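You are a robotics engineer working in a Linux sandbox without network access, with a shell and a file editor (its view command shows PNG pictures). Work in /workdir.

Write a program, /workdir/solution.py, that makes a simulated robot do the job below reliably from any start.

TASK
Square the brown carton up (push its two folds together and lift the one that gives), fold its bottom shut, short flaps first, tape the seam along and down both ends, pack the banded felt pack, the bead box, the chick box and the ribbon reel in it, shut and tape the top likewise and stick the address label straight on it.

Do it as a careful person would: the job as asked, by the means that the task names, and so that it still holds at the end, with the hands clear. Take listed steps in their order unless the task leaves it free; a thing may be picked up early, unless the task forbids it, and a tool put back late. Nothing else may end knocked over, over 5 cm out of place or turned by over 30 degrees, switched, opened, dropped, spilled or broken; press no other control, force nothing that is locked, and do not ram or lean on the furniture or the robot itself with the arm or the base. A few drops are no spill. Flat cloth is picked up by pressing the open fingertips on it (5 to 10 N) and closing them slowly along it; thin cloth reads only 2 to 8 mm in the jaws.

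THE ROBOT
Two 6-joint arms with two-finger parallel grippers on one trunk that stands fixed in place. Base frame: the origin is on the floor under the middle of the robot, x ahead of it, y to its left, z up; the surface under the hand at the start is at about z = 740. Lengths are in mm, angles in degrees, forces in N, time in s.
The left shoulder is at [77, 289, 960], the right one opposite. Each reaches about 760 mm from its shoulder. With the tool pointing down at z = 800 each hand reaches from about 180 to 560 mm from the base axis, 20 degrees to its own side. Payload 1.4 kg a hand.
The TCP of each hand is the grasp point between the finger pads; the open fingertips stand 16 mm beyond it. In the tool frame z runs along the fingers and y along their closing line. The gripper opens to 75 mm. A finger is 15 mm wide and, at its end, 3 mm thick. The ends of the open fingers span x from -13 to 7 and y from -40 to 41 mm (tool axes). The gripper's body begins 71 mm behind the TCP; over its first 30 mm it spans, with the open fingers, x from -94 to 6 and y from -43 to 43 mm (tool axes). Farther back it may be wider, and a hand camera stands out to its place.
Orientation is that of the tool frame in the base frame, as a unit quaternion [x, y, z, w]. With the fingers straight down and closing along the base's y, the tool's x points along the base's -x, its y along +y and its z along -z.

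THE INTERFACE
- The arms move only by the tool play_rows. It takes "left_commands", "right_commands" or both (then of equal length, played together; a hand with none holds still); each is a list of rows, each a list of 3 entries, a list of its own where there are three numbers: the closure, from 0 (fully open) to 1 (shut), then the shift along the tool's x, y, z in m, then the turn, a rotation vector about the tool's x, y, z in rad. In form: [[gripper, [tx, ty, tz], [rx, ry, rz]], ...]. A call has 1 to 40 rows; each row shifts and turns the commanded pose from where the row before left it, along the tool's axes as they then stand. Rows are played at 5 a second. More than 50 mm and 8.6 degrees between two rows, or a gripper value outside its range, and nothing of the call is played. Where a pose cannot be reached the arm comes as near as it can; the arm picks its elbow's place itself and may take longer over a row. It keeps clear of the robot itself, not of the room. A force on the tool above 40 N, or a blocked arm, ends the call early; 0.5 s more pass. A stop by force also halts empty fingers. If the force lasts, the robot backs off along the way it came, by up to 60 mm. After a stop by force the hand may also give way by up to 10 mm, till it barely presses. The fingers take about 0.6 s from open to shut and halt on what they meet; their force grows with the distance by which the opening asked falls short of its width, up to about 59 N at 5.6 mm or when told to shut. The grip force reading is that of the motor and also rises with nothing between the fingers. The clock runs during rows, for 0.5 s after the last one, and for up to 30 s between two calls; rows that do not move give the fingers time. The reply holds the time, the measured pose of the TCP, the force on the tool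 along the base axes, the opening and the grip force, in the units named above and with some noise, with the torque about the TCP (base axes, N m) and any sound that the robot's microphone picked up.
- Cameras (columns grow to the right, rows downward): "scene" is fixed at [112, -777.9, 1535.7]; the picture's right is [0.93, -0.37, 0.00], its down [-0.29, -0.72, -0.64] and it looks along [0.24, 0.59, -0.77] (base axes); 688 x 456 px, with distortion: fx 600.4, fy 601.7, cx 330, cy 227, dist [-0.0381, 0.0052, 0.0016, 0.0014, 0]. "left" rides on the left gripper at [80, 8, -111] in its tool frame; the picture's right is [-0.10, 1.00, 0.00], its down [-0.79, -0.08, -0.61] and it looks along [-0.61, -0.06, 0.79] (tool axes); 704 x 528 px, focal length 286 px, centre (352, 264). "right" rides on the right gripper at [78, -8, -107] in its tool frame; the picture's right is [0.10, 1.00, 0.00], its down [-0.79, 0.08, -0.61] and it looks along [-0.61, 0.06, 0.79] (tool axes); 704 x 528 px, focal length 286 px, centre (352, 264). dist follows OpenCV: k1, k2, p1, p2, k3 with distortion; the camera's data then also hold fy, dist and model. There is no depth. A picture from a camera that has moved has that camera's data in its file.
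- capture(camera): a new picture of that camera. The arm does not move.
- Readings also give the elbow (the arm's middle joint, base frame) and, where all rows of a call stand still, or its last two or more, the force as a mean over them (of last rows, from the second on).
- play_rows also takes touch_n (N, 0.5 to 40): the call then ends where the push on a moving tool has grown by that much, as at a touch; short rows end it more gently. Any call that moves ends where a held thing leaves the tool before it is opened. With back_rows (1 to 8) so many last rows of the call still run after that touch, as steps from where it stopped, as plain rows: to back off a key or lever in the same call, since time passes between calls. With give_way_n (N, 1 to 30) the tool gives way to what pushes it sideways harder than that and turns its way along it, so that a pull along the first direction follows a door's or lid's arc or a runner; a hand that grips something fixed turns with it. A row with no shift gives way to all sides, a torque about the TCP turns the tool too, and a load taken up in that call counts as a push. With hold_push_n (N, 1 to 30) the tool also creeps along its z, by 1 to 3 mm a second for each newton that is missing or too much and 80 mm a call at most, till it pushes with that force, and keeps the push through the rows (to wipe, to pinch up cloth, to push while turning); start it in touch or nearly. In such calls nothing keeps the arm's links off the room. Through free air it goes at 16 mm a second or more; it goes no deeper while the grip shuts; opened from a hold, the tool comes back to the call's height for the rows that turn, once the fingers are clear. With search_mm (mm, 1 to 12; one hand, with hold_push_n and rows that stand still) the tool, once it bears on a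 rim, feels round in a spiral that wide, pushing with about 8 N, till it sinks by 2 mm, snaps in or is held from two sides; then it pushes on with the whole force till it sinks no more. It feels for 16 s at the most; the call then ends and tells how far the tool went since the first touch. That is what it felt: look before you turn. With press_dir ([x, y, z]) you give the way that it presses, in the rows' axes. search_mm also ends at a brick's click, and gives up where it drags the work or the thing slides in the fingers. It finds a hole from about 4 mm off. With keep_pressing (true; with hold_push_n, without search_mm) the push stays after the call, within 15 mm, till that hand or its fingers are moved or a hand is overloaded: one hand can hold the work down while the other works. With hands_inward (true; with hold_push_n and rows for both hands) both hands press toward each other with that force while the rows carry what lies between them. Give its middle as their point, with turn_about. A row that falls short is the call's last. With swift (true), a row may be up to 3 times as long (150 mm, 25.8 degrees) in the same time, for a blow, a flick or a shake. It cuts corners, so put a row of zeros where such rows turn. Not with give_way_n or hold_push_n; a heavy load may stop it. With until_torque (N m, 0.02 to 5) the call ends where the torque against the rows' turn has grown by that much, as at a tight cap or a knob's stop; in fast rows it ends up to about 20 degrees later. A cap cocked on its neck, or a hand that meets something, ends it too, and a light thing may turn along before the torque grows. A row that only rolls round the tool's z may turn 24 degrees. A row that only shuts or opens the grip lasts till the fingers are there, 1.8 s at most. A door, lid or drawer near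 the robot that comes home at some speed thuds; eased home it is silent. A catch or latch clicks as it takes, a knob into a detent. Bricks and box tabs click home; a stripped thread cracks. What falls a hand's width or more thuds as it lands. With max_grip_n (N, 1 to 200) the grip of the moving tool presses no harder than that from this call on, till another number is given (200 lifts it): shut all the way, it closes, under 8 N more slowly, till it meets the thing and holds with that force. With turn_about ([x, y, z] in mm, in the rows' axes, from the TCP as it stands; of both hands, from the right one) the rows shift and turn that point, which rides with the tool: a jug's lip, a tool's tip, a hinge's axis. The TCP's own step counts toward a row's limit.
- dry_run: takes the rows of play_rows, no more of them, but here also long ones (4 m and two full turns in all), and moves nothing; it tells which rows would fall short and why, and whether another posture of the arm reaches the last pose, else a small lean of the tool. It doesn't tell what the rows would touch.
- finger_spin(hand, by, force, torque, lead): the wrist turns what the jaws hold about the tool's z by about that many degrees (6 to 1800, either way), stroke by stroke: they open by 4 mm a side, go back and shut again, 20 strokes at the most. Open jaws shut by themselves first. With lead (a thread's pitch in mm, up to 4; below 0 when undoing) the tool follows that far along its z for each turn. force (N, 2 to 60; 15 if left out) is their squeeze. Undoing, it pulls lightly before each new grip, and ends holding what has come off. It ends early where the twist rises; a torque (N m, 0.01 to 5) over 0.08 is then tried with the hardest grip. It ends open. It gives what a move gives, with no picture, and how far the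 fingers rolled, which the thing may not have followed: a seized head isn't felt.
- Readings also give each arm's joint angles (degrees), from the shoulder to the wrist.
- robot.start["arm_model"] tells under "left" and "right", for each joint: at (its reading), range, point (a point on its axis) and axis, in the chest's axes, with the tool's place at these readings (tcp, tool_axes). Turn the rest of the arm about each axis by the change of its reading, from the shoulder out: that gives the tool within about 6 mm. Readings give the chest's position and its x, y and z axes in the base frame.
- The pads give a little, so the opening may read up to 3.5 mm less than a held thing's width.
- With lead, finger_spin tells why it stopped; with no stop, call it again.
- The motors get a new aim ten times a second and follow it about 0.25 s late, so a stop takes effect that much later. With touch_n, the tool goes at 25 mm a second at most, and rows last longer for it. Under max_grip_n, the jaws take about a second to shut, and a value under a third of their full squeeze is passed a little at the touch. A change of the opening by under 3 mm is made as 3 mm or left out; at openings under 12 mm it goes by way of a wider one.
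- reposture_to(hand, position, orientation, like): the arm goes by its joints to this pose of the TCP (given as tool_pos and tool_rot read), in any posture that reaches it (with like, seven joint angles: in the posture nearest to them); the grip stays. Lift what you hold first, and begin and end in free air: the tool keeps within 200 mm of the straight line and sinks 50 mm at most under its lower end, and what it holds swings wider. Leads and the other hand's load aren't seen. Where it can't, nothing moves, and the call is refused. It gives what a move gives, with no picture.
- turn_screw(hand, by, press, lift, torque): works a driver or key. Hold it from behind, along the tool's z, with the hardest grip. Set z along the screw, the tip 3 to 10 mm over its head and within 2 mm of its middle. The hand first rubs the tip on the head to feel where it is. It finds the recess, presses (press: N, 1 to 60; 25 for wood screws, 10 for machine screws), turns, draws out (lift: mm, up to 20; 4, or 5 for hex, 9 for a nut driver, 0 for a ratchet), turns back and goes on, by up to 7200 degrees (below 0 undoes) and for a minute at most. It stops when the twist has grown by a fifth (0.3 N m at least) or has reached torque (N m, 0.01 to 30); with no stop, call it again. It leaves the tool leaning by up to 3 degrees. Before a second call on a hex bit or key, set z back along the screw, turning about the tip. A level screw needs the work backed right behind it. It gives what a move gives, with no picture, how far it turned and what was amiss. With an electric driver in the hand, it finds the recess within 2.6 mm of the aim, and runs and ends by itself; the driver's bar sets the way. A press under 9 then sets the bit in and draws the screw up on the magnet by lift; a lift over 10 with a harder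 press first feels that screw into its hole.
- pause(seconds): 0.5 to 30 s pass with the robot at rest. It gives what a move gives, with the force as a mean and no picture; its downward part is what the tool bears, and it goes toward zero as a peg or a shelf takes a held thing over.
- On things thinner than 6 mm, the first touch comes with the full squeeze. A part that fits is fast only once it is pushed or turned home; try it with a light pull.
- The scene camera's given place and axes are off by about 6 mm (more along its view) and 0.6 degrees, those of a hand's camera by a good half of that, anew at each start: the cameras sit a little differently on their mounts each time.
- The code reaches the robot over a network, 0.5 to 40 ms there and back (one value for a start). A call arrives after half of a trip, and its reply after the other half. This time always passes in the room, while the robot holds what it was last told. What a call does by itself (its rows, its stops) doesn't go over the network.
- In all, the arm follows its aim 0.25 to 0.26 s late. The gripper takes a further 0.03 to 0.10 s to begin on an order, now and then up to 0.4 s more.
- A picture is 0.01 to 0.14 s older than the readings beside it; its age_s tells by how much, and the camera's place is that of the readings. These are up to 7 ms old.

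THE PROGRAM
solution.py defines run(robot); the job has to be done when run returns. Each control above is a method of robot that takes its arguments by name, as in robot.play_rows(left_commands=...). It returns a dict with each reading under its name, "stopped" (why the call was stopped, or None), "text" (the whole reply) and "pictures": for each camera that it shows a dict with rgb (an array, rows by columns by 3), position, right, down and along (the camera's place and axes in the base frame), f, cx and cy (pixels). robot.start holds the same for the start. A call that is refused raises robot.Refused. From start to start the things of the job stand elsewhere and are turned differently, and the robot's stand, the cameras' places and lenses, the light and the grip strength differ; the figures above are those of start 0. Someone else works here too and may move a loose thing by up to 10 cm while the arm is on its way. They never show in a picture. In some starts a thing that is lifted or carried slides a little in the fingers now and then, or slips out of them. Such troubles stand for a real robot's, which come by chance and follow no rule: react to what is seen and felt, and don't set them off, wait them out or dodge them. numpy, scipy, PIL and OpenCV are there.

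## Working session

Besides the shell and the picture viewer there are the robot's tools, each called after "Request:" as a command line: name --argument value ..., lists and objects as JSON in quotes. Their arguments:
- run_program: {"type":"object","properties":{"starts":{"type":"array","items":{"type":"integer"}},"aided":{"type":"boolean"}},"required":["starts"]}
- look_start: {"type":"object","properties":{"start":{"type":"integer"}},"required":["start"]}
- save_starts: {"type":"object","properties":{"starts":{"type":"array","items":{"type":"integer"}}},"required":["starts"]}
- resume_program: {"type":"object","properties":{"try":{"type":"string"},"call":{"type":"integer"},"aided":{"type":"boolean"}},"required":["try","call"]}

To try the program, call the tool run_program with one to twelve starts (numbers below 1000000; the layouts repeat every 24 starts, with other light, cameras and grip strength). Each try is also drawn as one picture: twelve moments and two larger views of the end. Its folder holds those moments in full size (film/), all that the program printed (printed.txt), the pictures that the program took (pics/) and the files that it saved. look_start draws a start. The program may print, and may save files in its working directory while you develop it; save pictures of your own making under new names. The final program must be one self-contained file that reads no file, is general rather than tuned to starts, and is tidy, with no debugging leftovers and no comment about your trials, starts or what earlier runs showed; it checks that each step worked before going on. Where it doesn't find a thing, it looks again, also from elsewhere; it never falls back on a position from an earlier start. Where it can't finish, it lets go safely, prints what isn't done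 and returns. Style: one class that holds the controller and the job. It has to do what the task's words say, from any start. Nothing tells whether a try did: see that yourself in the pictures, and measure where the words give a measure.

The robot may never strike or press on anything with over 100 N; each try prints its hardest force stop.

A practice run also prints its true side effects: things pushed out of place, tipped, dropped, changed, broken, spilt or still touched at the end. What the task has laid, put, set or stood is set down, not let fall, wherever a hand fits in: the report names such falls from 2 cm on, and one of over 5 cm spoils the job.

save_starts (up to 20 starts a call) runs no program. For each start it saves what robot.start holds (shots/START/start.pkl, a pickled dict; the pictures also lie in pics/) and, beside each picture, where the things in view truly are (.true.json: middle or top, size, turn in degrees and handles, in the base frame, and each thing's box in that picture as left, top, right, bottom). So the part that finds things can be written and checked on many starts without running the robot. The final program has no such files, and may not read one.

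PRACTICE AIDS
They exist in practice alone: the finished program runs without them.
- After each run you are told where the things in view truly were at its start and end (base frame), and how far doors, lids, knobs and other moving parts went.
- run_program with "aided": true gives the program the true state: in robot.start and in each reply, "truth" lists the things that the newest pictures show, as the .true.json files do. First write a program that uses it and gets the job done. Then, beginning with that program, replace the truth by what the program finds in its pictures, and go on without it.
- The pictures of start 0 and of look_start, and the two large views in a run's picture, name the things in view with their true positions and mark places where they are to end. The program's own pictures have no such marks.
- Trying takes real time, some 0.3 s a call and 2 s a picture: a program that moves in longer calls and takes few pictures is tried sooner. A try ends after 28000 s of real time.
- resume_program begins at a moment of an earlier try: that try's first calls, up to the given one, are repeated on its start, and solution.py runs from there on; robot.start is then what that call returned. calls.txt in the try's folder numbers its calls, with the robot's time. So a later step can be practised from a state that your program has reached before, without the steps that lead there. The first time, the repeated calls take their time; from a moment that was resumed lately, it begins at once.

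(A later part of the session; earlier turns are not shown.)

Request:
resume_program --try "023_start1" --call 16 --aided true

```text
start 1: the program ran to its end; ended at 65 s after 16 calls; force stops 0; side effects: none; picture: runs/053_start1/film.png
truly, at the start (base frame, mm): brown carton middle [433.0, -105.0, 742.0], turned -90.0 degrees; banded felt pack middle [288.0, 242.0, 753.0], turned 80.0 degrees; brown carton inside top [391.0, -105.0, 818.0], turned -90.0 degrees; bead box middle [372.0, 131.0, 754.0], turned 160.0 degrees; chick box middle [629.0, 25.0, 757.0], turned 136.0 degrees; ribbon reel middle [415.0, 279.0, 752.0], turned 103.0 degrees; address label middle [588.0, 155.0, 815.0], turned -90.0 degrees; brown carton left bottom flap middle [351.0, -70.0, 748.0], turned to 0.0 degrees (shut 90.0, open 0.0); brown carton front bottom flap middle [347.0, -105.0, 742.0], turned to 0.0 degrees (shut 90.0, open 0.0); brown carton left wall middle [433.0, -70.0, 748.0], turned to 2.0 degrees (shut 90.0, open 0.0); brown carton back bottom flap middle [347.0, -255.0, 751.0], turned to 0.0 degrees (shut 90.0, open 0.0); brown carton back wall middle [433.0, -255.0, 751.0], turned to 178.0 degrees (shut 90.0, open 0.0); brown carton right bottom flap middle [351.0, -290.0, 744.0], turned to -0.0 degrees (shut 90.0, open 0.0); brown carton left top flap middle [515.0, -70.0, 748.0], turned to 0.0 degrees (shut 90.0, open 0.0); brown carton front top flap middle [519.0, -105.0, 742.0], turned to 0.0 degrees (shut 90.0, open 0.0); brown carton right wall middle [433.0, -290.0, 744.0], turned to 2.0 degrees (shut 90.0, open 0.0)
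truly, at the end (base frame, mm): brown carton middle [326.0, -98.0, 864.0], turned -63.0 degrees; banded felt pack middle [288.0, 242.0, 753.0], turned 80.0 degrees; brown carton inside top [395.0, -64.0, 906.0], turned -63.0 degrees; chick box middle [629.0, 25.0, 757.0], turned 136.0 degrees; address label middle [588.0, 155.0, 815.0], turned -90.0 degrees; brown carton back bottom flap middle [476.0, -58.0, 950.0], turned to -2.4 degrees (shut 90.0, open 0.0); brown carton left bottom flap middle [351.0, 22.0, 946.0], turned to 0.0 degrees (shut 90.0, open 0.0); brown carton front bottom flap middle [327.0, -98.0, 950.0], turned to 0.4 degrees (shut 90.0, open 0.0); brown carton back wall middle [475.0, -58.0, 864.0], turned to 102.1 degrees (shut 90.0, open 0.0); brown carton right bottom flap middle [450.0, -178.0, 946.0], turned to -0.0 degrees (shut 90.0, open 0.0); brown carton left wall middle [351.0, 22.0, 864.0], turned to 77.9 degrees (shut 90.0, open 0.0); brown carton right wall middle [451.0, -178.0, 864.0], turned to 77.9 degrees (shut 90.0, open 0.0); brown carton back top flap middle [475.0, -58.0, 778.0], turned to 0.1 degrees (shut 90.0, open 0.0); brown carton left top flap middle [351.0, 22.0, 782.0], turned to 0.0 degrees (shut 90.0, open 0.0); brown carton front top flap middle [327.0, -98.0, 778.0], turned to 1.6 degrees (shut 90.0, open 0.0); brown carton right top flap middle [450.0, -178.0, 782.0], turned to -0.0 degrees (shut 90.0, open 0.0)
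truly, parts that move: brown carton left bottom flap turns from 90 (shut) to 0 (open) degrees: 0 at the start, 0 to 0 on the way, 0 at the end; brown carton front bottom flap turns from 90 (shut) to 0 (open) degrees: 0 at the start, 0 to 0.5 on the way, 0.4 at the end; brown carton left wall turns from 90 (shut) to 0 (open) degrees: 2 at the start, 2 to 85 on the way, 77.9 at the end; brown carton back bottom flap turns from 90 (shut) to 0 (open) degrees: 0 at the start, -16.7 to 0.5 on the way, -2.4 at the end; brown carton back wall turns from 90 (shut) to 0 (open) degrees: 178 at the start, 95 to 178 on the way, 102.1 at the end; brown carton right bottom flap turns from 90 (shut) to 0 (open) degrees: -0 at the start, -0 to -0 on the way, -0 at the end; brown carton left top flap turns from 90 (shut) to 0 (open) degrees: 0 at the start, 0 to 0 on the way, 0 at the end; brown carton front top flap turns from 90 (shut) to 0 (open) degrees: 0 at the start, 0 to 4.8 on the way, 1.6 at the end
```

```bash
cd /workdir; D=$(./last.sh); cut -c1-200 $D/log.txt; rm v/t.png; python3 tile.py t 3 0.7 $D/l0.png $D/s0.png $D/s1.png
```

```text
no state
 16  41.4 BOX [432 -106 819] x [0.02 -1.00 -0.00] z [1.00 0.02 -0.00] rw:85
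   left cost 14.1 margin 20 z [0.46 -0.86 -0.24] [0.39 -0.77 -0.50] x [0.76 0.51 -0.41] [-0.23 0.45 -0.87] steps [0 0 0 13 13 13 13 13 0 0]
 19  51.0 BOX [432 -106 819] x [0.01 -1.00 -0.00] z [1.00 0.01 -0.01] rw:85
 21  52.4 3.0
 22  52.4 BOX [437 -107 826] x [-0.01 -1.00 -0.00] z [0.99 -0.01 -0.12] bbf:-17 ftf:5 rw:81
[-4 5 -15][2.8 -4.0 -0.7] 23  54.3 BOX [400 -97 865] x [0.00 -1.00 -0.03] z [0.90 0.01 -0.43] bbf:-4 ftf:1 rw:80
[-4 2 -12][-0.3 -0.2 0.8] 24  55.6 BOX [399 -96 878] x [0.09 -1.00 -0.02] z [0.79 0.09 -0.61] bbf:-4 ftf:1 rw:80
[-5 4 -8][0.7 -1.5 -0.3] 25  57.0 BOX [398 -89 885] x [0.19 -0.98 -0.02] z [0.63 0.13 -0.76] bbf:-4 ftf:1 rw:80
[-4 3 -5][-0.0 -1.0 -0.2] 26  58.4 BOX [400 -85 886] x [0.28 -0.96 -0.00] z [0.46 0.14 -0.88] bbf:-4 ftf:1 rw:80
[-2 2 -1][-0.1 -1.1 -0.4] 27  59.7 BOX [403 -81 881] x [0.36 -0.93 0.00] z [0.28 0.11 -0.95] bbf:-4 ftf:1 rw:80
[-3 3 0][0.4 -1.8 -0.9] 28  61.0 BOX [401 -76 869] x [0.45 -0.89 0.00] z [0.06 0.03 -1.00] bbf:-3 ftf:2 rw:79
[1 1 14][1.7 -3.3 -2.9] 29  61.9 BOX [401 -78 864] x [0.45 -0.89 0.00] z [0.00 -0.00 -1.00] ftf:2 rw:78
 32  64.5 BOX [401 -78 864] x [0.45 -0.89 0.00] z [0.00 -0.00 -1.00] bbf:-2 ftf:2 rw:78
```

View /workdir/v/t.png

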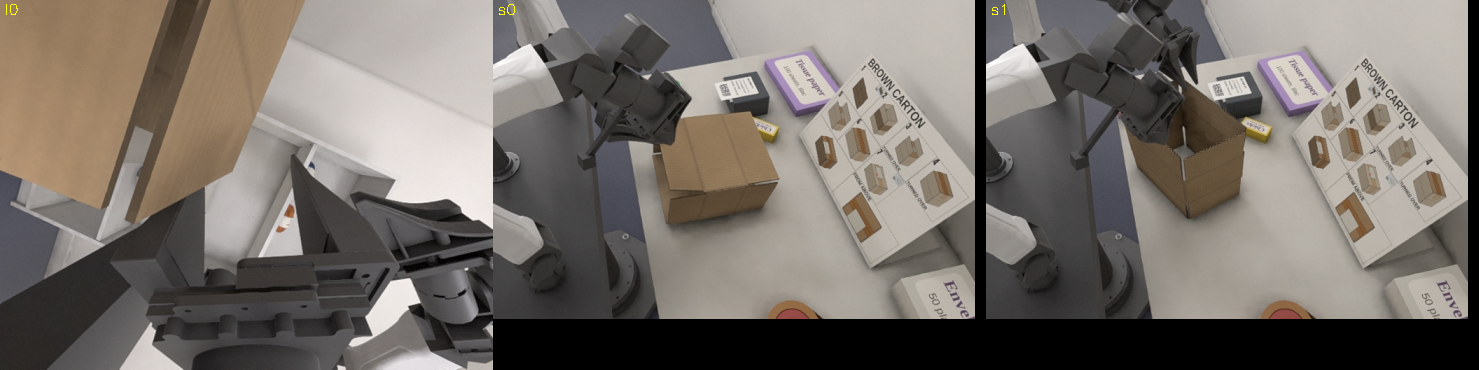

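```bash
cd /workdir; cat >> x3.py <<'EOF'
def fold(g,box,names,steps,others,back,mock=False,fine=True,watch=30):
    K={h:[press_knot(*on_flap(box,names[h],d,r),f,g.surroundings()+open_carton(box,{**others,**{n:max(d,0) for n in names.values()}})) for d,r,f in steps] for h in names}
    t=time.time(); W=g.plan_both('fold',{h:dict(knots=K[h],point=TIP,opening=0,touching=True) for h in SIDE}) if len(names)==2 else {h:g.plan_one(h,'fold',K[h],TIP,0,touching=True) for h in names}
    rep(g,W); print('plan %.1f s'%(time.time()-t))
    g.arrive(W,g.surroundings()+open_carton(box,others)); n=len(steps)
    for ks in ([[k] for k in range(1,n)] if fine else [list(range(1,n))]):
        g.follow(W,ks); k=ks[-1]; print(steps[k][0],errs(g,W,k),*[f1(-g.pose(h)[1].T@on_flap(box,names[h],steps[k][0],1)[1])[:9] for h in W],end=''); c,B=g.show()
        if not mock and (np.linalg.norm(c-box[0])>watch or abs(B[:,0]@box[1][:,1])>.25): return False
    g.play({h:W[h]['q'][n-2:back-1 if back else None:-1]+g.sag[h] for h in W},mm=12,deg=5); g.show()
    return True
SHORT={'left':'left','right':'right'}; LONG={'left':'far','right':'near'}
EOF
cat > solution.py <<'EOF'
import sys; sys.path.insert(0,'/workdir')
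from x3 import *
@guarded
def run(robot):
    g=Dev(robot,CAL1,at=(53,32)); g.true_things(); explain(g); mock=robot is None
    box=upright(*g.show())
    ok=fold(g,box,SHORT,[(-25,62,0),(-5,62,0),(10,62,3),(25,62,4),(45,62,4),(65,60,4),(85,58,4),(100,58,4),(115,58,4)],{},2,mock)
    box=upright(*g.show('s0'))
    if ok: fold(g,box,LONG,[(-25,60,0),(-5,60,0),(3,60,3),(10,60,5),(20,60,6),(35,60,6),(55,58,6),(75,55,7),(90,52,7)],{'left':57,'right':57},2,mock)
    g.show('s1')
EOF
./fk.sh 40 | cut -c1-200 | grep -v BOX
```

```text
   right cost 7.7 margin 11 z [0.11 0.62 -0.78] [0.14 0.18 -0.97] x [-0.59 0.67 0.45] [-0.77 0.64 0.01] steps [0 0 0 0 13 22 0 0]
   left cost 5.5 margin 49 z [0.33 -0.72 -0.62] [0.33 -0.72 -0.62] x [-0.49 0.43 -0.76] [-0.49 0.43 -0.76] steps [0 0 0 0 0 0 0 0]
plan 1.4 s
   right cost 1.7 margin 21 z [0.80 0.42 -0.42] [0.80 0.42 -0.42] x [-0.38 -0.19 -0.91] [-0.38 -0.19 -0.91] steps [0 0 0 0 0 0 0 0]
   left cost 16.5 margin 29 z [0.11 -0.78 -0.62] [0.11 -0.62 -0.78] x [-0.93 -0.30 0.21] [-0.40 0.69 -0.61] steps [15 0 0 15 15 15 19 15]
plan 1.0 s
```

Request:
resume_program --try "053_start1" --call 32 --aided true

```text
start 1: the program ran to its end; ended at 75 s after 6 calls; force stops 0; side effects: post carton left bottom is still touched; post carton right bottom is still touched; picture: runs/054_start1/film.png
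truly, at the start (base frame, mm): brown carton middle [433.0, -105.0, 742.0], turned -90.0 degrees; banded felt pack middle [288.0, 242.0, 753.0], turned 80.0 degrees; brown carton inside top [391.0, -105.0, 818.0], turned -90.0 degrees; bead box middle [372.0, 131.0, 754.0], turned 160.0 degrees; chick box middle [629.0, 25.0, 757.0], turned 136.0 degrees; ribbon reel middle [415.0, 279.0, 752.0], turned 103.0 degrees; address label middle [588.0, 155.0, 815.0], turned -90.0 degrees; brown carton left bottom flap middle [351.0, -70.0, 748.0], turned to 0.0 degrees (shut 90.0, open 0.0); brown carton front bottom flap middle [347.0, -105.0, 742.0], turned to 0.0 degrees (shut 90.0, open 0.0); brown carton left wall middle [433.0, -70.0, 748.0], turned to 2.0 degrees (shut 90.0, open 0.0); brown carton back bottom flap middle [347.0, -255.0, 751.0], turned to 0.0 degrees (shut 90.0, open 0.0); brown carton back wall middle [433.0, -255.0, 751.0], turned to 178.0 degrees (shut 90.0, open 0.0); brown carton right bottom flap middle [351.0, -290.0, 744.0], turned to -0.0 degrees (shut 90.0, open 0.0); brown carton left top flap middle [515.0, -70.0, 748.0], turned to 0.0 degrees (shut 90.0, open 0.0); brown carton front top flap middle [519.0, -105.0, 742.0], turned to 0.0 degrees (shut 90.0, open 0.0); brown carton right wall middle [433.0, -290.0, 744.0], turned to 2.0 degrees (shut 90.0, open 0.0)
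truly, at the end (base frame, mm): brown carton middle [323.0, -94.0, 864.0], turned -34.0 degrees; banded felt pack middle [288.0, 242.0, 753.0], turned 80.0 degrees; brown carton inside top [365.0, -30.0, 906.0], turned -34.0 degrees; bead box middle [372.0, 131.0, 754.0], turned 160.0 degrees; chick box middle [629.0, 25.0, 757.0], turned 136.0 degrees; ribbon reel middle [415.0, 279.0, 752.0], turned 103.0 degrees; address label middle [588.0, 155.0, 815.0], turned -90.0 degrees; brown carton left bottom flap middle [306.0, -14.0, 946.0], turned to 5.0 degrees (shut 90.0, open 0.0); brown carton right bottom flap middle [488.0, -134.0, 946.0], turned to 4.6 degrees (shut 90.0, open 0.0); brown carton front bottom flap middle [322.0, -94.0, 950.0], turned to -1.5 degrees (shut 90.0, open 0.0); brown carton back bottom flap middle [471.0, -53.0, 950.0], turned to -2.4 degrees (shut 90.0, open 0.0); brown carton left wall middle [305.0, -11.0, 864.0], turned to 47.6 degrees (shut 90.0, open 0.0); brown carton right wall middle [489.0, -137.0, 864.0], turned to 47.6 degrees (shut 90.0, open 0.0); brown carton back wall middle [470.0, -54.0, 864.0], turned to 132.4 degrees (shut 90.0, open 0.0); brown carton right top flap middle [489.0, -137.0, 782.0], turned to -0.0 degrees (shut 90.0, open 0.0); brown carton left top flap middle [305.0, -11.0, 782.0], turned to 0.0 degrees (shut 90.0, open 0.0)
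truly, parts that move: brown carton left bottom flap turns from 90 (shut) to 0 (open) degrees: 0 at the start, 0 to 6.5 on the way, 5 at the end; brown carton front bottom flap turns from 90 (shut) to 0 (open) degrees: 0 at the start, -1.5 to 0.5 on the way, -1.5 at the end; brown carton left wall turns from 90 (shut) to 0 (open) degrees: 2 at the start, 2 to 85 on the way, 47.6 at the end; brown carton back bottom flap turns from 90 (shut) to 0 (open) degrees: 0 at the start, -16.7 to 0.5 on the way, -2.4 at the end; brown carton back wall turns from 90 (shut) to 0 (open) degrees: 178 at the start, 95 to 178 on the way, 132.4 at the end; brown carton right bottom flap turns from 90 (shut) to 0 (open) degrees: -0 at the start, -0 to 5.7 on the way, 4.6 at the end; brown carton left top flap turns from 90 (shut) to 0 (open) degrees: 0 at the start, 0 to 0 on the way, 0 at the end; brown carton front top flap turns from 90 (shut) to 0 (open) degrees: 0 at the start, 0 to 0 on the way, 0 at the end
```

```bash
cd /workdir; D=$(./last.sh); cut -c1-230 $D/log.txt | sed 's/ z \[[^]]*\] / /'; rm v/t.png; python3 tile.py t 2 1 $D/s0.png:100,0,500,330 $D/s1.png:100,0,500,330
```

```text
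 32  64.5 BOX [401 -78 864] x [0.45 -0.89 -0.00] bbf:-2 rw:78
   right cost 7.7 margin 11 [0.14 0.18 -0.97] x [-0.59 0.67 0.45] [-0.77 0.64 0.01] steps [0 0 0 0 13 22 0 0]
   left cost 5.5 margin 49 [0.33 -0.72 -0.62] x [-0.49 0.43 -0.76] [-0.49 0.43 -0.76] steps [0 0 0 0 0 0 0 0]
plan 1.4 s
-5 [-1 -1 -3][0.4 -0.2 0.2] [-4 2 -3][0.2 0.0 0.1] [0.9 0.0  [-0.7 -0. 34  72.1 BOX [401 -78 864] x [0.45 -0.89 0.00] bbf:-2 rw:78
10 [-7 5 -3][-0.2 0.9 0.3] [1 -2 -0][0.1 -0.4 0.5] [0.8 -0.1 [-0.4 -0. 35  73.4 BOX [399 -74 864] x [0.61 -0.79 0.00] bbf:-2 lbf:6 rbf:6 rw:70
25 [-9 7 -7][-0.5 -0.1 0.5] [-1 -3 -4][0.1 -0.1 0.6] [0.6 -0.2 [-0.2 -0. 36  74.5 BOX [397 -74 864] x [0.83 -0.56 0.00] bbf:-2 fbf:-2 lbf:5 rbf:5 rw:48
 37  74.5 BOX [397 -74 864] x [0.83 -0.56 -0.00] bbf:-2 fbf:-2 lbf:5 rbf:5 rw:48
 38  74.5 BOX [397 -74 864] x [0.83 -0.55 0.00] bbf:-2 fbf:-2 lbf:5 rbf:5 rw:48
```

View /workdir/v/t.png

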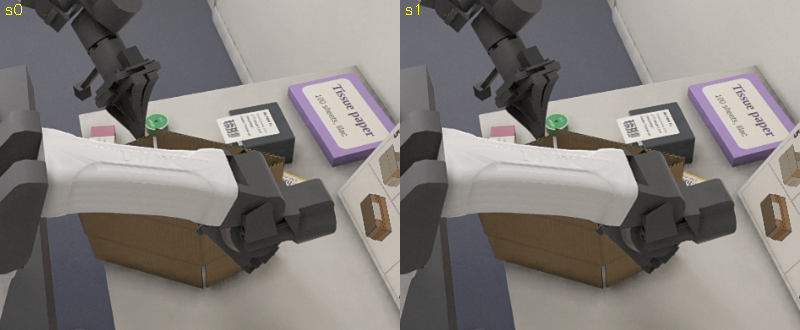

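```bash
cd /workdir
cat >> src/20_carton.py <<'EOF'


def hook_knot(box, name, deg, radius, force, blocks, opening, along=0.0, rise=0.0):
    """A knot at which the jaws straddle a flap's edge and the outer finger's pad pushes the flap."""
    point, normal = on_flap(box, name, deg, radius, along)
    out = crease(box, name)[1]
    tilt, lean, swivel, side = combinations(range(-40, 51, 8), range(-60, 61, 10), (-20, -10, 0, 10, 20), (1, -1))
    across = np.cross(Z, out)
    fingers = times(cos(lean), -times(cos(tilt), Z) - times(sin(tilt), out)) + times(sin(lean), across)
    axes = frame(fingers, times(side, across)) @ turn(Z, swivel)
    inward = axes[:, :, 1] * -np.sign(axes[:, :, 1] @ out)[:, None]
    local = apply(np.swapaxes(axes, 1, 2), normal)
    place = point + rise * Z + inward * opening / 2 + times(7.5 * np.abs(local[:, 0]), normal)
    slant = tilt + max(deg, 0)
    dislike = (swivel / 20) ** 2 + (lean / 60) ** 2 + (np.maximum(slant - 100, 0) / 25) ** 2
    return dict(place=place, axes=axes, force=-force * normal, blocks=blocks,
                dislike=np.where((slant >= 0) & (slant < 145), dislike, np.inf))
EOF
python3 - <<'EOF'
s=open('/workdir/src/20_carton.py').read()
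s=s.replace('''        point, normal = on_flap(box, name, folds.get(name, 0), FLAP / 2, off=0)
        blocks.append((point, frame(unit(point - middle), normal), vec(CARD / 2, half, FLAP / 2)))
''','''        if name in folds:
            point, normal = on_flap(box, name, folds[name], FLAP / 2, off=0)
            blocks.append((point, frame(unit(point - middle), normal), vec(CARD / 2, half, FLAP / 2)))
''').replace('"""Blocks for the walls and the upper flaps of a standing carton."""','"""Blocks for the walls of a standing carton and for those upper flaps whose angles are given."""')
open('/workdir/src/20_carton.py','w').write(s)
s=open('/workdir/x3.py').read()
s=s[:s.index('def fold(')]+'''def fold(g,box,names,steps,others,mock=False,fine=True,watch=30,w=30,along={},back=True):
    "steps: (deg, r, force, rise)"
    K={h:[hook_knot(box,names[h],d,r,f,g.surroundings()+open_carton(box,others),w,along.get(h,0),up) for d,r,f,up in steps] for h in names}
    t=time.time(); W=g.plan_both('fold',{h:dict(knots=K[h],point=TIP,opening=w,touching=True) for h in SIDE}) if len(names)==2 else {h:g.plan_one(h,'fold',K[h],TIP,w,touching=True) for h in names}
    W={h:W[h] for h in SIDE if h in W}; rep(g,W); print('plan %.1f s'%(time.time()-t))
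    g.arrive(W,g.surroundings()+open_carton(box,{**{n:0 for n in FLAPS},**others})); n=len(steps)
    for ks in ([[k] for k in range(1,n)] if fine else [list(range(1,n))]):
        g.follow(W,ks); k=ks[-1]; print(steps[k][0],errs(g,W,k),end=''); c,B=g.show()
        if not mock and (np.linalg.norm(c-box[0])>watch or abs(B[:,0]@box[1][:,1])>.25): return False
    return True
SHORT={'left':'left','right':'right'}; LONG={'left':'far','right':'near'}
'''
open('/workdir/x3.py','w').write(s)
EOF
sed -i "s/'x',f2(B\[:,0\]),'z',f2(B\[:,2\]),s.flaps()/'az%.0f'%(arctan(B[1,0],B[0,0])%180),'' if abs(B[2,2])>.9995 else 'x'+f2(B[:,0])+'z'+f2(B[:,2]),s.flaps()/" dev.py
cat > solution.py <<'EOF'
import sys; sys.path.insert(0,'/workdir')
from x3 import *
@guarded
def run(robot):
    g=Dev(robot,CAL1,at=(53,32)); g.true_things(); explain(g); mock=robot is None
    box=upright(*g.show())
    ok=fold(g,box,SHORT,[(-12,58,0,45),(-12,58,0,0),(0,58,0,0),(12,58,2,0),(28,58,4,0),(45,58,4.5,0),(65,58,4.5,0),(85,58,4.5,0),(100,58,4.5,0),(115,58,4.5,0),(80,58,0,0),(45,58,0,20)],{'far':0,'near':0},mock)
    box=upright(*g.show('s0'))
    if ok: fold(g,box,LONG,[(-12,58,0,45),(-12,58,0,0),(0,58,0,0),(5,58,2,0),(12,56,4,0),(25,54,6,0),(45,50,7,0),(60,48,8,0),(30,50,0,20)],{'left':57,'right':57},mock)
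    g.show('s1')
EOF
./fk.sh 40 | cut -c1-200 | grep -v BOX
```

```text
 no way right
   knot 0 reach 508 free 508 apart 501 rigid 501 margin 50 gap 25 arms 119 [53 -17 123 38 118 -61]
   knot 1 reach 633 free 632 apart 625 rigid 625 margin 50 gap 25 arms 126 [51 -10 124 38 114 -61]
   knot 2 reach 622 free 613 apart 584 rigid 584 margin 52 gap 25 arms 104 [43 -12 123 36 100 -58]
   knot 3 reach 613 free 601 apart 555 rigid 555 margin 52 gap 25 arms 95 [42 -11 123 35 99 -59]
   knot 4 reach 615 free 595 apart 517 rigid 517 margin 53 gap 25 arms 82 [42 -10 122 34 99 -59]
   knot 5 reach 619 free 559 apart 405 rigid 405 margin 54 gap 25 arms 61 [15 -3 121 32 62 59]
   knot 6 reach 648 free 496 apart 63 rigid 63 margin 56 gap 25 arms 35 [46 1 118 32 111 -55]
   knot 7 reach 665 free 417 apart 0 rigid 0 margin 56 gap 25 arms 20 [46 3 118 29 111 -55]
   knot 8 reach 570 free 567 apart 331 rigid 331 margin 53 gap 25 arms 50 [20 -7 119 35 75 64]
 no way left
   knot 0 reach 76 free 76 apart 76 rigid 76 margin 61 gap 25 arms 138 [33 17 95 13 63 -36]
   knot 1 reach 93 free 93 apart 93 rigid 93 margin 61 gap 25 arms 135 [33 19 102 4 63 -36]
   knot 2 reach 96 free 96 apart 96 rigid 96 margin 62 gap 25 arms 112 [35 17 104 3 64 -35]
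   knot 3 reach 99 free 99 apart 99 rigid 99 margin 61 gap 25 arms 102 [35 17 105 3 65 -35]
   knot 4 reach 122 free 122 apart 108 rigid 108 margin 66 gap 25 arms 89 [40 18 97 16 76 -41]
   knot 5 reach 180 free 180 apart 92 rigid 92 margin 71 gap 25 arms 66 [45 17 102 7 89 -20]
   knot 6 reach 253 free 229 apart 20 rigid 20 margin 71 gap 25 arms 39 [45 17 103 9 85 -24]
   knot 7 reach 262 free 205 apart 0 rigid 0 margin 71 gap 25 arms 23 [53 21 102 9 106 -39]
   knot 8 reach 173 free 173 apart 82 rigid 82 margin 71 gap 25 arms 61 [47 15 104 8 91 -39]
ot)
         ~^^^^^^^
  File "/workdir/solution.py", line 9, in run
    if ok: fold(g,box,LONG,[(-12,58,0,45),(-12,58,0,0),(0,58,0,0),(5,58,2,0),(12,56,4,0),(25,54,6,0),(45,50,7,0),(60,48,8,0),(30,50,0,20)],{'left':57,'right':57},mock)
           ~~~~^^^^^^^^^^^^^^^^^^^^^^^^^^^^^^^^^^^^^^^^^^^^^^^^^^^^^^^^^^^^^^^^^^^^^^^^^^^^^^^^^^^^^^^^^^^^^^^^^^^^^^^^^^^^^^^^^^^^^^^^^^^^^^^^^^^^^^^^^^^^^^^^^^^^^^^^
  File "/workdir/x3.py", line 34, in fold
    t=time.time(); W=g.plan_both('fold',{h:dict(knots=K[h],point=TIP,opening=w,touching=True) for h in SIDE}) if len(names)==2 else {h:g.plan_one(h,'fold',K[h],TIP,w,touching=True) for h in names}
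                     ~~~~~~~~~~~^^^^^^^^^^^^^^^^^^^^^^^^^^^^^^^^^^^^^^^^^^^^^^^^^^^^^^^^^^^^^^^^^^^^^^^^^^^^^
  File "/workdir/core.py", line 396, in plan_both
    raise Trouble(f"the hands find no way to {what}")
dev.Trouble: the hands find no way to fold
```

```bash
cd /workdir; sed -i 's/(45,50,7,0),(60,48,8,0),(30,50,0,20)/(42,52,7,0),(20,54,0,20)/' solution.py; ./fk.sh 40 | cut -c1-200 | grep -v BOX
```

```text
   left cost 11.7 margin 14 z [0.42 -0.08 -0.90] [0.36 0.04 -0.93] x [-0.80 -0.51 -0.33] [-0.82 -0.46 -0.34] steps [8 0 0 0 0 0 0 0 0 0 0]
   right cost 28.5 margin 14 z [0.34 0.44 -0.83] [0.24 0.63 -0.73] x [-0.84 -0.27 -0.48] [-0.89 -0.15 -0.42] steps [10 0 0 0 0 8 15 8 0 8 14]
plan 1.0 s
   left cost 5.2 margin 20 z [0.29 -0.57 -0.77] [0.29 -0.57 -0.77] x [-0.34 0.68 -0.64] [-0.34 0.68 -0.64] steps [8 0 0 0 0 0 8]
   right cost 4.6 margin 34 z [0.58 0.48 -0.66] [0.58 0.48 -0.66] x [0.56 -0.82 -0.12] [0.56 -0.82 -0.12] steps [0 0 0 0 0 0 0]
plan 0.7 s
```

Request:
resume_program --try "053_start1" --call 32 --aided true

```text
start 1: the program ran to its end; ended at 102 s after 21 calls; force stops 0; side effects: post carton back bottom is still touched; post carton front bottom is still touched; picture: runs/055_start1/film.png
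truly, at the start (base frame, mm): brown carton middle [433.0, -105.0, 742.0], turned -90.0 degrees; banded felt pack middle [288.0, 242.0, 753.0], turned 80.0 degrees; brown carton inside top [391.0, -105.0, 818.0], turned -90.0 degrees; bead box middle [372.0, 131.0, 754.0], turned 160.0 degrees; chick box middle [629.0, 25.0, 757.0], turned 136.0 degrees; ribbon reel middle [415.0, 279.0, 752.0], turned 103.0 degrees; address label middle [588.0, 155.0, 815.0], turned -90.0 degrees; brown carton left bottom flap middle [351.0, -70.0, 748.0], turned to 0.0 degrees (shut 90.0, open 0.0); brown carton front bottom flap middle [347.0, -105.0, 742.0], turned to 0.0 degrees (shut 90.0, open 0.0); brown carton left wall middle [433.0, -70.0, 748.0], turned to 2.0 degrees (shut 90.0, open 0.0); brown carton back bottom flap middle [347.0, -255.0, 751.0], turned to 0.0 degrees (shut 90.0, open 0.0); brown carton back wall middle [433.0, -255.0, 751.0], turned to 178.0 degrees (shut 90.0, open 0.0); brown carton right bottom flap middle [351.0, -290.0, 744.0], turned to -0.0 degrees (shut 90.0, open 0.0); brown carton left top flap middle [515.0, -70.0, 748.0], turned to 0.0 degrees (shut 90.0, open 0.0); brown carton front top flap middle [519.0, -105.0, 742.0], turned to 0.0 degrees (shut 90.0, open 0.0); brown carton right wall middle [433.0, -290.0, 744.0], turned to 2.0 degrees (shut 90.0, open 0.0)
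truly, at the end (base frame, mm): brown carton middle [338.0, -107.0, 864.0], turned -63.0 degrees; banded felt pack middle [288.0, 242.0, 753.0], turned 80.0 degrees; brown carton inside top [406.0, -73.0, 906.0], turned -63.0 degrees; chick box middle [629.0, 25.0, 757.0], turned 136.0 degrees; ribbon reel middle [415.0, 279.0, 752.0], turned 103.0 degrees; address label middle [588.0, 155.0, 815.0], turned -90.0 degrees; brown carton front bottom flap middle [339.0, -107.0, 950.0], turned to 1.4 degrees (shut 90.0, open 0.0); brown carton back bottom flap middle [475.0, -40.0, 950.0], turned to 1.1 degrees (shut 90.0, open 0.0); brown carton left bottom flap middle [371.0, -4.0, 926.0], turned to 61.7 degrees (shut 90.0, open 0.0); brown carton back wall middle [476.0, -40.0, 864.0], turned to 90.6 degrees (shut 90.0, open 0.0); brown carton right bottom flap middle [442.0, -144.0, 927.0], turned to 60.9 degrees (shut 90.0, open 0.0); brown carton left wall middle [357.0, 26.0, 864.0], turned to 89.4 degrees (shut 90.0, open 0.0); brown carton right wall middle [457.0, -174.0, 864.0], turned to 89.4 degrees (shut 90.0, open 0.0); brown carton front top flap middle [338.0, -107.0, 778.0], turned to 0.7 degrees (shut 90.0, open 0.0); brown carton back top flap middle [476.0, -40.0, 778.0], turned to -0.1 degrees (shut 90.0, open 0.0); brown carton left top flap middle [357.0, 26.0, 782.0], turned to -0.0 degrees (shut 90.0, open 0.0)
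truly, parts that move: brown carton left bottom flap turns from 90 (shut) to 0 (open) degrees: 0 at the start, 0 to 120.9 on the way, 61.7 at the end; brown carton front bottom flap turns from 90 (shut) to 0 (open) degrees: 0 at the start, -7 to 5.5 on the way, 1.4 at the end; brown carton left wall turns from 90 (shut) to 0 (open) degrees: 2 at the start, 2 to 89.9 on the way, 89.4 at the end; brown carton back bottom flap turns from 90 (shut) to 0 (open) degrees: 0 at the start, -8.3 to 5.5 on the way, 1.1 at the end; brown carton back wall turns from 90 (shut) to 0 (open) degrees: 178 at the start, 90.1 to 178 on the way, 90.6 at the end; brown carton right bottom flap turns from 90 (shut) to 0 (open) degrees: -0 at the start, -0 to 119.2 on the way, 60.9 at the end; brown carton left top flap turns from 90 (shut) to 0 (open) degrees: 0 at the start, 0 to 0 on the way, -0 at the end; brown carton front top flap turns from 90 (shut) to 0 (open) degrees: 0 at the start, -3.1 to 1.7 on the way, 0.7 at the end
```

```bash
cd /workdir; D=$(./last.sh); cut -c1-200 $D/log.txt | grep -v cost; rm v/t.png; python3 tile.py t 2 1 $D/s0.png:100,0,500,330 $D/s1.png:100,0,500,330
```

```text
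 32  64.5 BOX [401 -78 864] az117  bbf:-2 ftf:2 rw:78
plan 0.9 s
-12 [-3 0 1][0.2 -0.1 -0.5] [0 -1 2][-0.0 0.2 -0.7] 34  71.7 BOX [401 -78 864] az117  bbf:-2 ftf:2 rw:78
0 [-2 -0 1][0.3 -0.1 -0.3] [-1 -1 -2][-0.0 -0.3 0.5] 35  72.6 BOX [401 -78 864] az117  bbf:-2 ftf:2 rw:78
12 [-4 1 1][1.4 -1.9 -1.0] [2 -2 -1][-1.2 1.6 -0.1] 36  74.1 BOX [401 -78 864] az116  bbf:-2 ftf:1 lbf:7 rbf:8 rw:79
28 [-7 3 2][2.4 -3.6 -3.3] [4 -4 1][-1.9 4.0 -2.2] 37  75.4 BOX [401 -78 864] az116  bbf:-2 fbf:-1 ftf:1 lbf:18 rbf:18 rw:80
45 [-8 3 4][2.6 -3.5 -5.1] [7 -3 2][-2.0 3.7 -3.8] 38  76.5 BOX [402 -78 864] az116  bbf:-5 btf:1 fbf:-4 ftf:1 lbf:33 rbf:35 rw:80
65 [-10 12 5][2.4 -3.6 -7.3] [11 -6 10][-1.3 4.5 -7.4] 39  77.7 BOX [402 -78 864] az116  bbf:-8 btf:1 fbf:-7 ftf:1 lbf:44 rbf:48 rw:80
85 [-4 12 14][1.7 -2.9 -10.1] [12 -7 16][-0.3 4.6 -9.8] 40  79.2 BOX [405 -77 864] az116  bbf:-8 btf:3 fbf:-6 ftf:-1 lbf:59 rbf:66 rw:84
100 [-3 8 -2][-0.8 -0.2 -4.3] [4 -3 -2][-0.3 -0.4 -3.8] 41  80.3 BOX [401 -76 864] az115  bbf:-5 fbf:-1 ftf:1 lbf:98 rbf:104 rw:88
115 [-4 11 -6][-1.3 0.5 -3.1] [5 -6 0][0.4 0.1 -4.5] 42  81.4 BOX [400 -76 864] az115  bbf:-5 fbf:-1 ftf:2 lbf:121 rbf:119 rw:88
80 [-2 5 -1][-0.1 -0.8 -0.2] [3 -1 0][-0.5 0.2 -0.0] 43  83.5 BOX [400 -76 864] az115  bbf:-5 fbf:-1 ftf:2 lbf:75 rbf:80 rw:88
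45 [-2 1 -5][-0.7 0.0 1.6] [2 0 -2][-0.1 -0.5 0.6] 44  85.4 BOX [400 -76 864] az115  bbf:-5 fbf:-1 ftf:2 lbf:62 rbf:61 rw:87
 45  85.4 BOX [400 -76 864] az115  bbf:-5 fbf:-1 ftf:2 lbf:62 rbf:61 rw:87
plan 0.7 s
-12 [-0 1 3][0.2 -0.8 -0.7] [-1 0 2][2.0 0.7 -1.5] 47  93.6 BOX [400 -76 864] az115  bbf:-5 fbf:-1 ftf:2 lbf:62 rbf:61 rw:87
0 [2 3 -4][0.1 -0.1 0.7] [-4 -2 -2][2.5 1.3 -1.7] 48  94.6 BOX [400 -77 864] az115  bbf:-4 fbf:-1 ftf:2 lbf:62 rbf:61 rw:87
5 [1 3 -5][-1.9 -0.9 0.7] [-3 -2 -1][3.9 2.2 -1.6] 49  95.8 BOX [400 -76 864] az115  fbf:2 ftf:1 lbf:62 rbf:61 rw:88
12 [1 4 -3][-3.2 -2.3 -0.7] [-3 -4 1][7.6 4.0 -4.0] 50  96.9 BOX [400 -76 864] az115  bbf:5 btf:1 fbf:6 ftf:1 lbf:62 rbf:61 rw:90
25 [13 9 1][-5.4 -4.1 -3.1] [-12 -7 -9][11.2 5.2 -6.3] 51  98.2 BOX [404 -75 864] az115  bbf:5 btf:3 fbf:6 ftf:-2 lbf:62 rbf:61 rw:90
42 [31 18 5][-7.9 -5.6 -5.3] [-14 -7 -6][14.2 6.7 -11.2] 52 100.2 BOX [414 -71 864] az115  bbf:6 btf:2 fbf:4 ftf:-3 lbf:62 rbf:61 rw:90
  !! 53 stopped in row 5 (right hand): the held thing left the tool; the commanded pose is now the measured one {}
Traceback (most recent call last):
  File "/workdir/dev.py", line 93, in run
    try: f(robot)
         ~^^^^^^^
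  File "solution.py", line 9, in run
    if ok: fold(g,box,LONG,[(-12,58,0,45),(-12,58,0,0),(0,58,0,0),(5,58,2,0),(12,56,4,0),(25,54,6,0),(42,52,7,0),(20,54,0,20)],{'left':57,'right':57},mock)
           ~~~~^^^^^^^^^^^^^^^^^^^^^^^^^^^^^^^^^^^^^^^^^^^^^^^^^^^^^^^^^^^^^^^^^^^^^^^^^^^^^^^^^^^^^^^^^^^^^^^^^^^^^^^^^^^^^^^^^^^^^^^^^^^^^^^^^^^^^^^^^^^^
  File "/workdir/x3.py", line 38, in fold
    g.follow(W,ks); k=ks[-1]; print(steps[k][0],errs(g,W,k),end=''); c,B=g.show()
    ~~~~~~~~^^^^^^
  File "/workdir/core.py", line 518, in follow
    raise Trouble("an arm was stopped at its work")
dev.Trouble: an arm was stopped at its work

missing /workdir/runs/055_start1/s1.png[ WARN:0@0.024] global loadsave.cpp:275 findDecoder imread_('/workdir/runs/055_start1/s1.png'): can't open/read file: check file path/integrity
```

View /workdir/v/t.png

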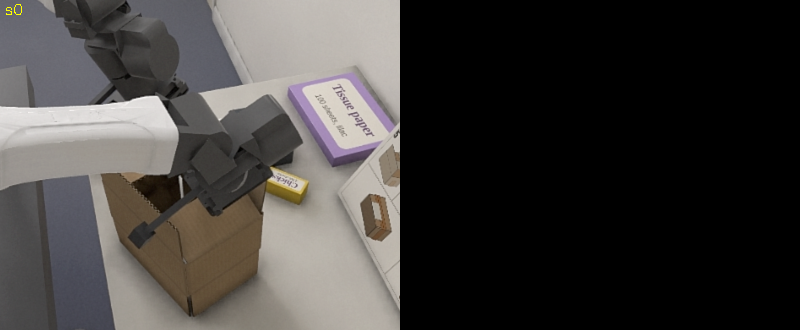

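```bash
cd /workdir
cat > solution.py <<'EOF'
import sys; sys.path.insert(0,'/workdir')
from x3 import *
@guarded
def run(robot):
    g=Dev(robot,CAL1,at=(55,42)); g.true_things(); explain(g); mock=robot is None
    box=upright(*g.show()); g.call('pause',seconds=25); g.show()
    for h in ('right','left'):
        p,R=g.pose(h); g.play({h:[g.solve(h,p+Z*d+crease(box,h)[1]*d/3,R) for d in(40,80)]},mm=15); g.show()
    g.travel({'right':A(0,-10,100,60,90,0)},blocks=g.surroundings()+open_carton(box,{n:0 for n in FLAPS}))
    bl=g.surroundings()+open_carton(box,{'far':0,'near':0})
    K=[press_knot(*on_flap(box,'left',d,r),f,bl) for d,r,f in((40,60,0),(65,60,0),(90,60,4),(115,60,4),(135,60,5),(150,60,5),(165,60,5))]
    W={'left':g.plan_one('left','x',K,TIP,0,touching=True)}; rep(g,W); g.arrive(W,bl+open_carton(box,{'left':62,'right':62}))
    for ks in([1,2,3],[4],[5],[6],[5,4,3,2,1,0],[1,2,3,4,5,6],[5,4,3,2,1,0]): g.follow(W,ks); print(errs(g,W,ks[-1]),end=''); g.show()
EOF
./fk.sh 40 | cut -c1-200 | grep -v BOX
```

```text
   left cost 6.5 margin 11 z [0.14 -0.18 -0.97] [0.00 -0.00 -1.00] x [-0.42 0.88 -0.22] [-0.29 0.96 -0.00] steps [0 0 0 0 12 13]
```

Request:
resume_program --try "055_start1" --call 42 --aided true

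```text
start 1: the program ran to its end; ended at 141 s after 12 calls; force stops 0; side effects: none; picture: runs/056_start1/film.png
truly, at the start (base frame, mm): brown carton middle [433.0, -105.0, 742.0], turned -90.0 degrees; banded felt pack middle [288.0, 242.0, 753.0], turned 80.0 degrees; brown carton inside top [391.0, -105.0, 818.0], turned -90.0 degrees; bead box middle [372.0, 131.0, 754.0], turned 160.0 degrees; chick box middle [629.0, 25.0, 757.0], turned 136.0 degrees; ribbon reel middle [415.0, 279.0, 752.0], turned 103.0 degrees; address label middle [588.0, 155.0, 815.0], turned -90.0 degrees; brown carton left bottom flap middle [351.0, -70.0, 748.0], turned to 0.0 degrees (shut 90.0, open 0.0); brown carton front bottom flap middle [347.0, -105.0, 742.0], turned to 0.0 degrees (shut 90.0, open 0.0); brown carton left wall middle [433.0, -70.0, 748.0], turned to 2.0 degrees (shut 90.0, open 0.0); brown carton back bottom flap middle [347.0, -255.0, 751.0], turned to 0.0 degrees (shut 90.0, open 0.0); brown carton back wall middle [433.0, -255.0, 751.0], turned to 178.0 degrees (shut 90.0, open 0.0); brown carton right bottom flap middle [351.0, -290.0, 744.0], turned to -0.0 degrees (shut 90.0, open 0.0); brown carton left top flap middle [515.0, -70.0, 748.0], turned to 0.0 degrees (shut 90.0, open 0.0); brown carton front top flap middle [519.0, -105.0, 742.0], turned to 0.0 degrees (shut 90.0, open 0.0); brown carton right wall middle [433.0, -290.0, 744.0], turned to 2.0 degrees (shut 90.0, open 0.0)
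truly, at the end (base frame, mm): brown carton middle [296.0, -35.0, 864.0], turned -69.0 degrees; brown carton inside top [367.0, -7.0, 906.0], turned -69.0 degrees; chick box middle [629.0, 25.0, 757.0], turned 136.0 degrees; address label middle [588.0, 155.0, 815.0], turned -90.0 degrees; brown carton front bottom flap middle [295.0, -35.0, 950.0], turned to -1.3 degrees (shut 90.0, open 0.0); brown carton back bottom flap middle [444.0, 16.0, 950.0], turned to -4.8 degrees (shut 90.0, open 0.0); brown carton left bottom flap middle [339.0, 60.0, 919.0], turned to 73.2 degrees (shut 90.0, open 0.0); brown carton right bottom flap middle [397.0, -80.0, 920.0], turned to 72.5 degrees (shut 90.0, open 0.0); brown carton back wall middle [441.0, 15.0, 864.0], turned to 92.8 degrees (shut 90.0, open 0.0); brown carton right wall middle [409.0, -114.0, 864.0], turned to 87.2 degrees (shut 90.0, open 0.0); brown carton front top flap middle [296.0, -35.0, 778.0], turned to 0.9 degrees (shut 90.0, open 0.0); brown carton back top flap middle [441.0, 15.0, 778.0], turned to 0.6 degrees (shut 90.0, open 0.0); brown carton left top flap middle [328.0, 94.0, 782.0], turned to 0.2 degrees (shut 90.0, open 0.0); brown carton right top flap middle [409.0, -114.0, 782.0], turned to -0.0 degrees (shut 90.0, open 0.0); label feeder middle [614.0, 155.0, 777.0], turned -90.0 degrees; red tape gun middle [467.0, -523.0, 769.0], turned 5.0 degrees
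truly, parts that move: brown carton left bottom flap turns from 90 (shut) to 0 (open) degrees: 0 at the start, 0 to 121.9 on the way, 73.2 at the end; brown carton front bottom flap turns from 90 (shut) to 0 (open) degrees: 0 at the start, -7 to 0.4 on the way, -1.3 at the end; brown carton left wall turns from 90 (shut) to 0 (open) degrees: 2 at the start, 2 to 87.7 on the way, 87.2 at the end; brown carton back bottom flap turns from 90 (shut) to 0 (open) degrees: 0 at the start, -8.3 to 0 on the way, -4.8 at the end; brown carton back wall turns from 90 (shut) to 0 (open) degrees: 178 at the start, 92.3 to 178 on the way, 92.8 at the end; brown carton right bottom flap turns from 90 (shut) to 0 (open) degrees: -0 at the start, -0 to 120.7 on the way, 72.5 at the end; brown carton left top flap turns from 90 (shut) to 0 (open) degrees: 0 at the start, 0 to 0.2 on the way, 0.2 at the end; brown carton front top flap turns from 90 (shut) to 0 (open) degrees: 0 at the start, -1.1 to 1.7 on the way, 0.9 at the end
```

```bash
cd /workdir; D=$(./last.sh); cut -c1-200 $D/log.txt | grep -v cost
```

```text
 42  81.4 BOX [400 -76 864] az115  bbf:-5 fbf:-1 ftf:2 lbf:121 rbf:119 rw:88
 43 106.9 BOX [400 -76 864] az115  bbf:-5 fbf:-1 ftf:2 lbf:122 rbf:121 rw:88
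 44 108.8 BOX [400 -76 864] az115  bbf:-5 fbf:-1 ftf:2 lbf:122 rbf:72 rw:87
 45 110.7 BOX [390 -60 864] az115  bbf:-5 fbf:-1 ftf:2 lbf:73 rbf:72 rw:87
[-4 9 -10][-0.6 0.6 -0.9] 48 120.4 BOX [387 -59 864] az115  bbf:-5 fbf:-1 ftf:2 lbf:115 rbf:72 rw:87
[-16 22 -17][-0.5 0.7 0.9] 49 121.7 BOX [369 -27 864] az116  bbf:-5 fbf:-1 ftf:1 lbf:116 rbf:74 rw:87
[-15 23 -6][-0.7 1.0 -1.1] 50 123.2 BOX [368 -14 864] az114  bbf:-5 fbf:-1 ftf:1 lbf:112 rbf:78 rw:87
[-13 25 -1][-0.8 1.4 -0.4] 51 124.7 BOX [364 -4 864] az111  bbf:-5 fbf:-1 ftf:1 lbf:112 rbf:90 rw:87
[3 -2 -7][-0.6 0.4 2.4] 52 130.2 BOX [365 -12 864] az112  bbf:-5 fbf:-1 ftf:1 lbf:74 rbf:73 rw:87
[-15 30 -2][-0.7 0.5 0.4] 53 135.8 BOX [365 -1 864] az110  bbf:-5 fbf:-1 ftf:1 lbf:74 rbf:93 rw:88
[2 -3 -6][-0.3 0.2 2.2] 54 141.3 BOX [368 -10 864] az111  bbf:-5 fbf:-1 ftf:1 lbf:73 rbf:72 rw:87
```

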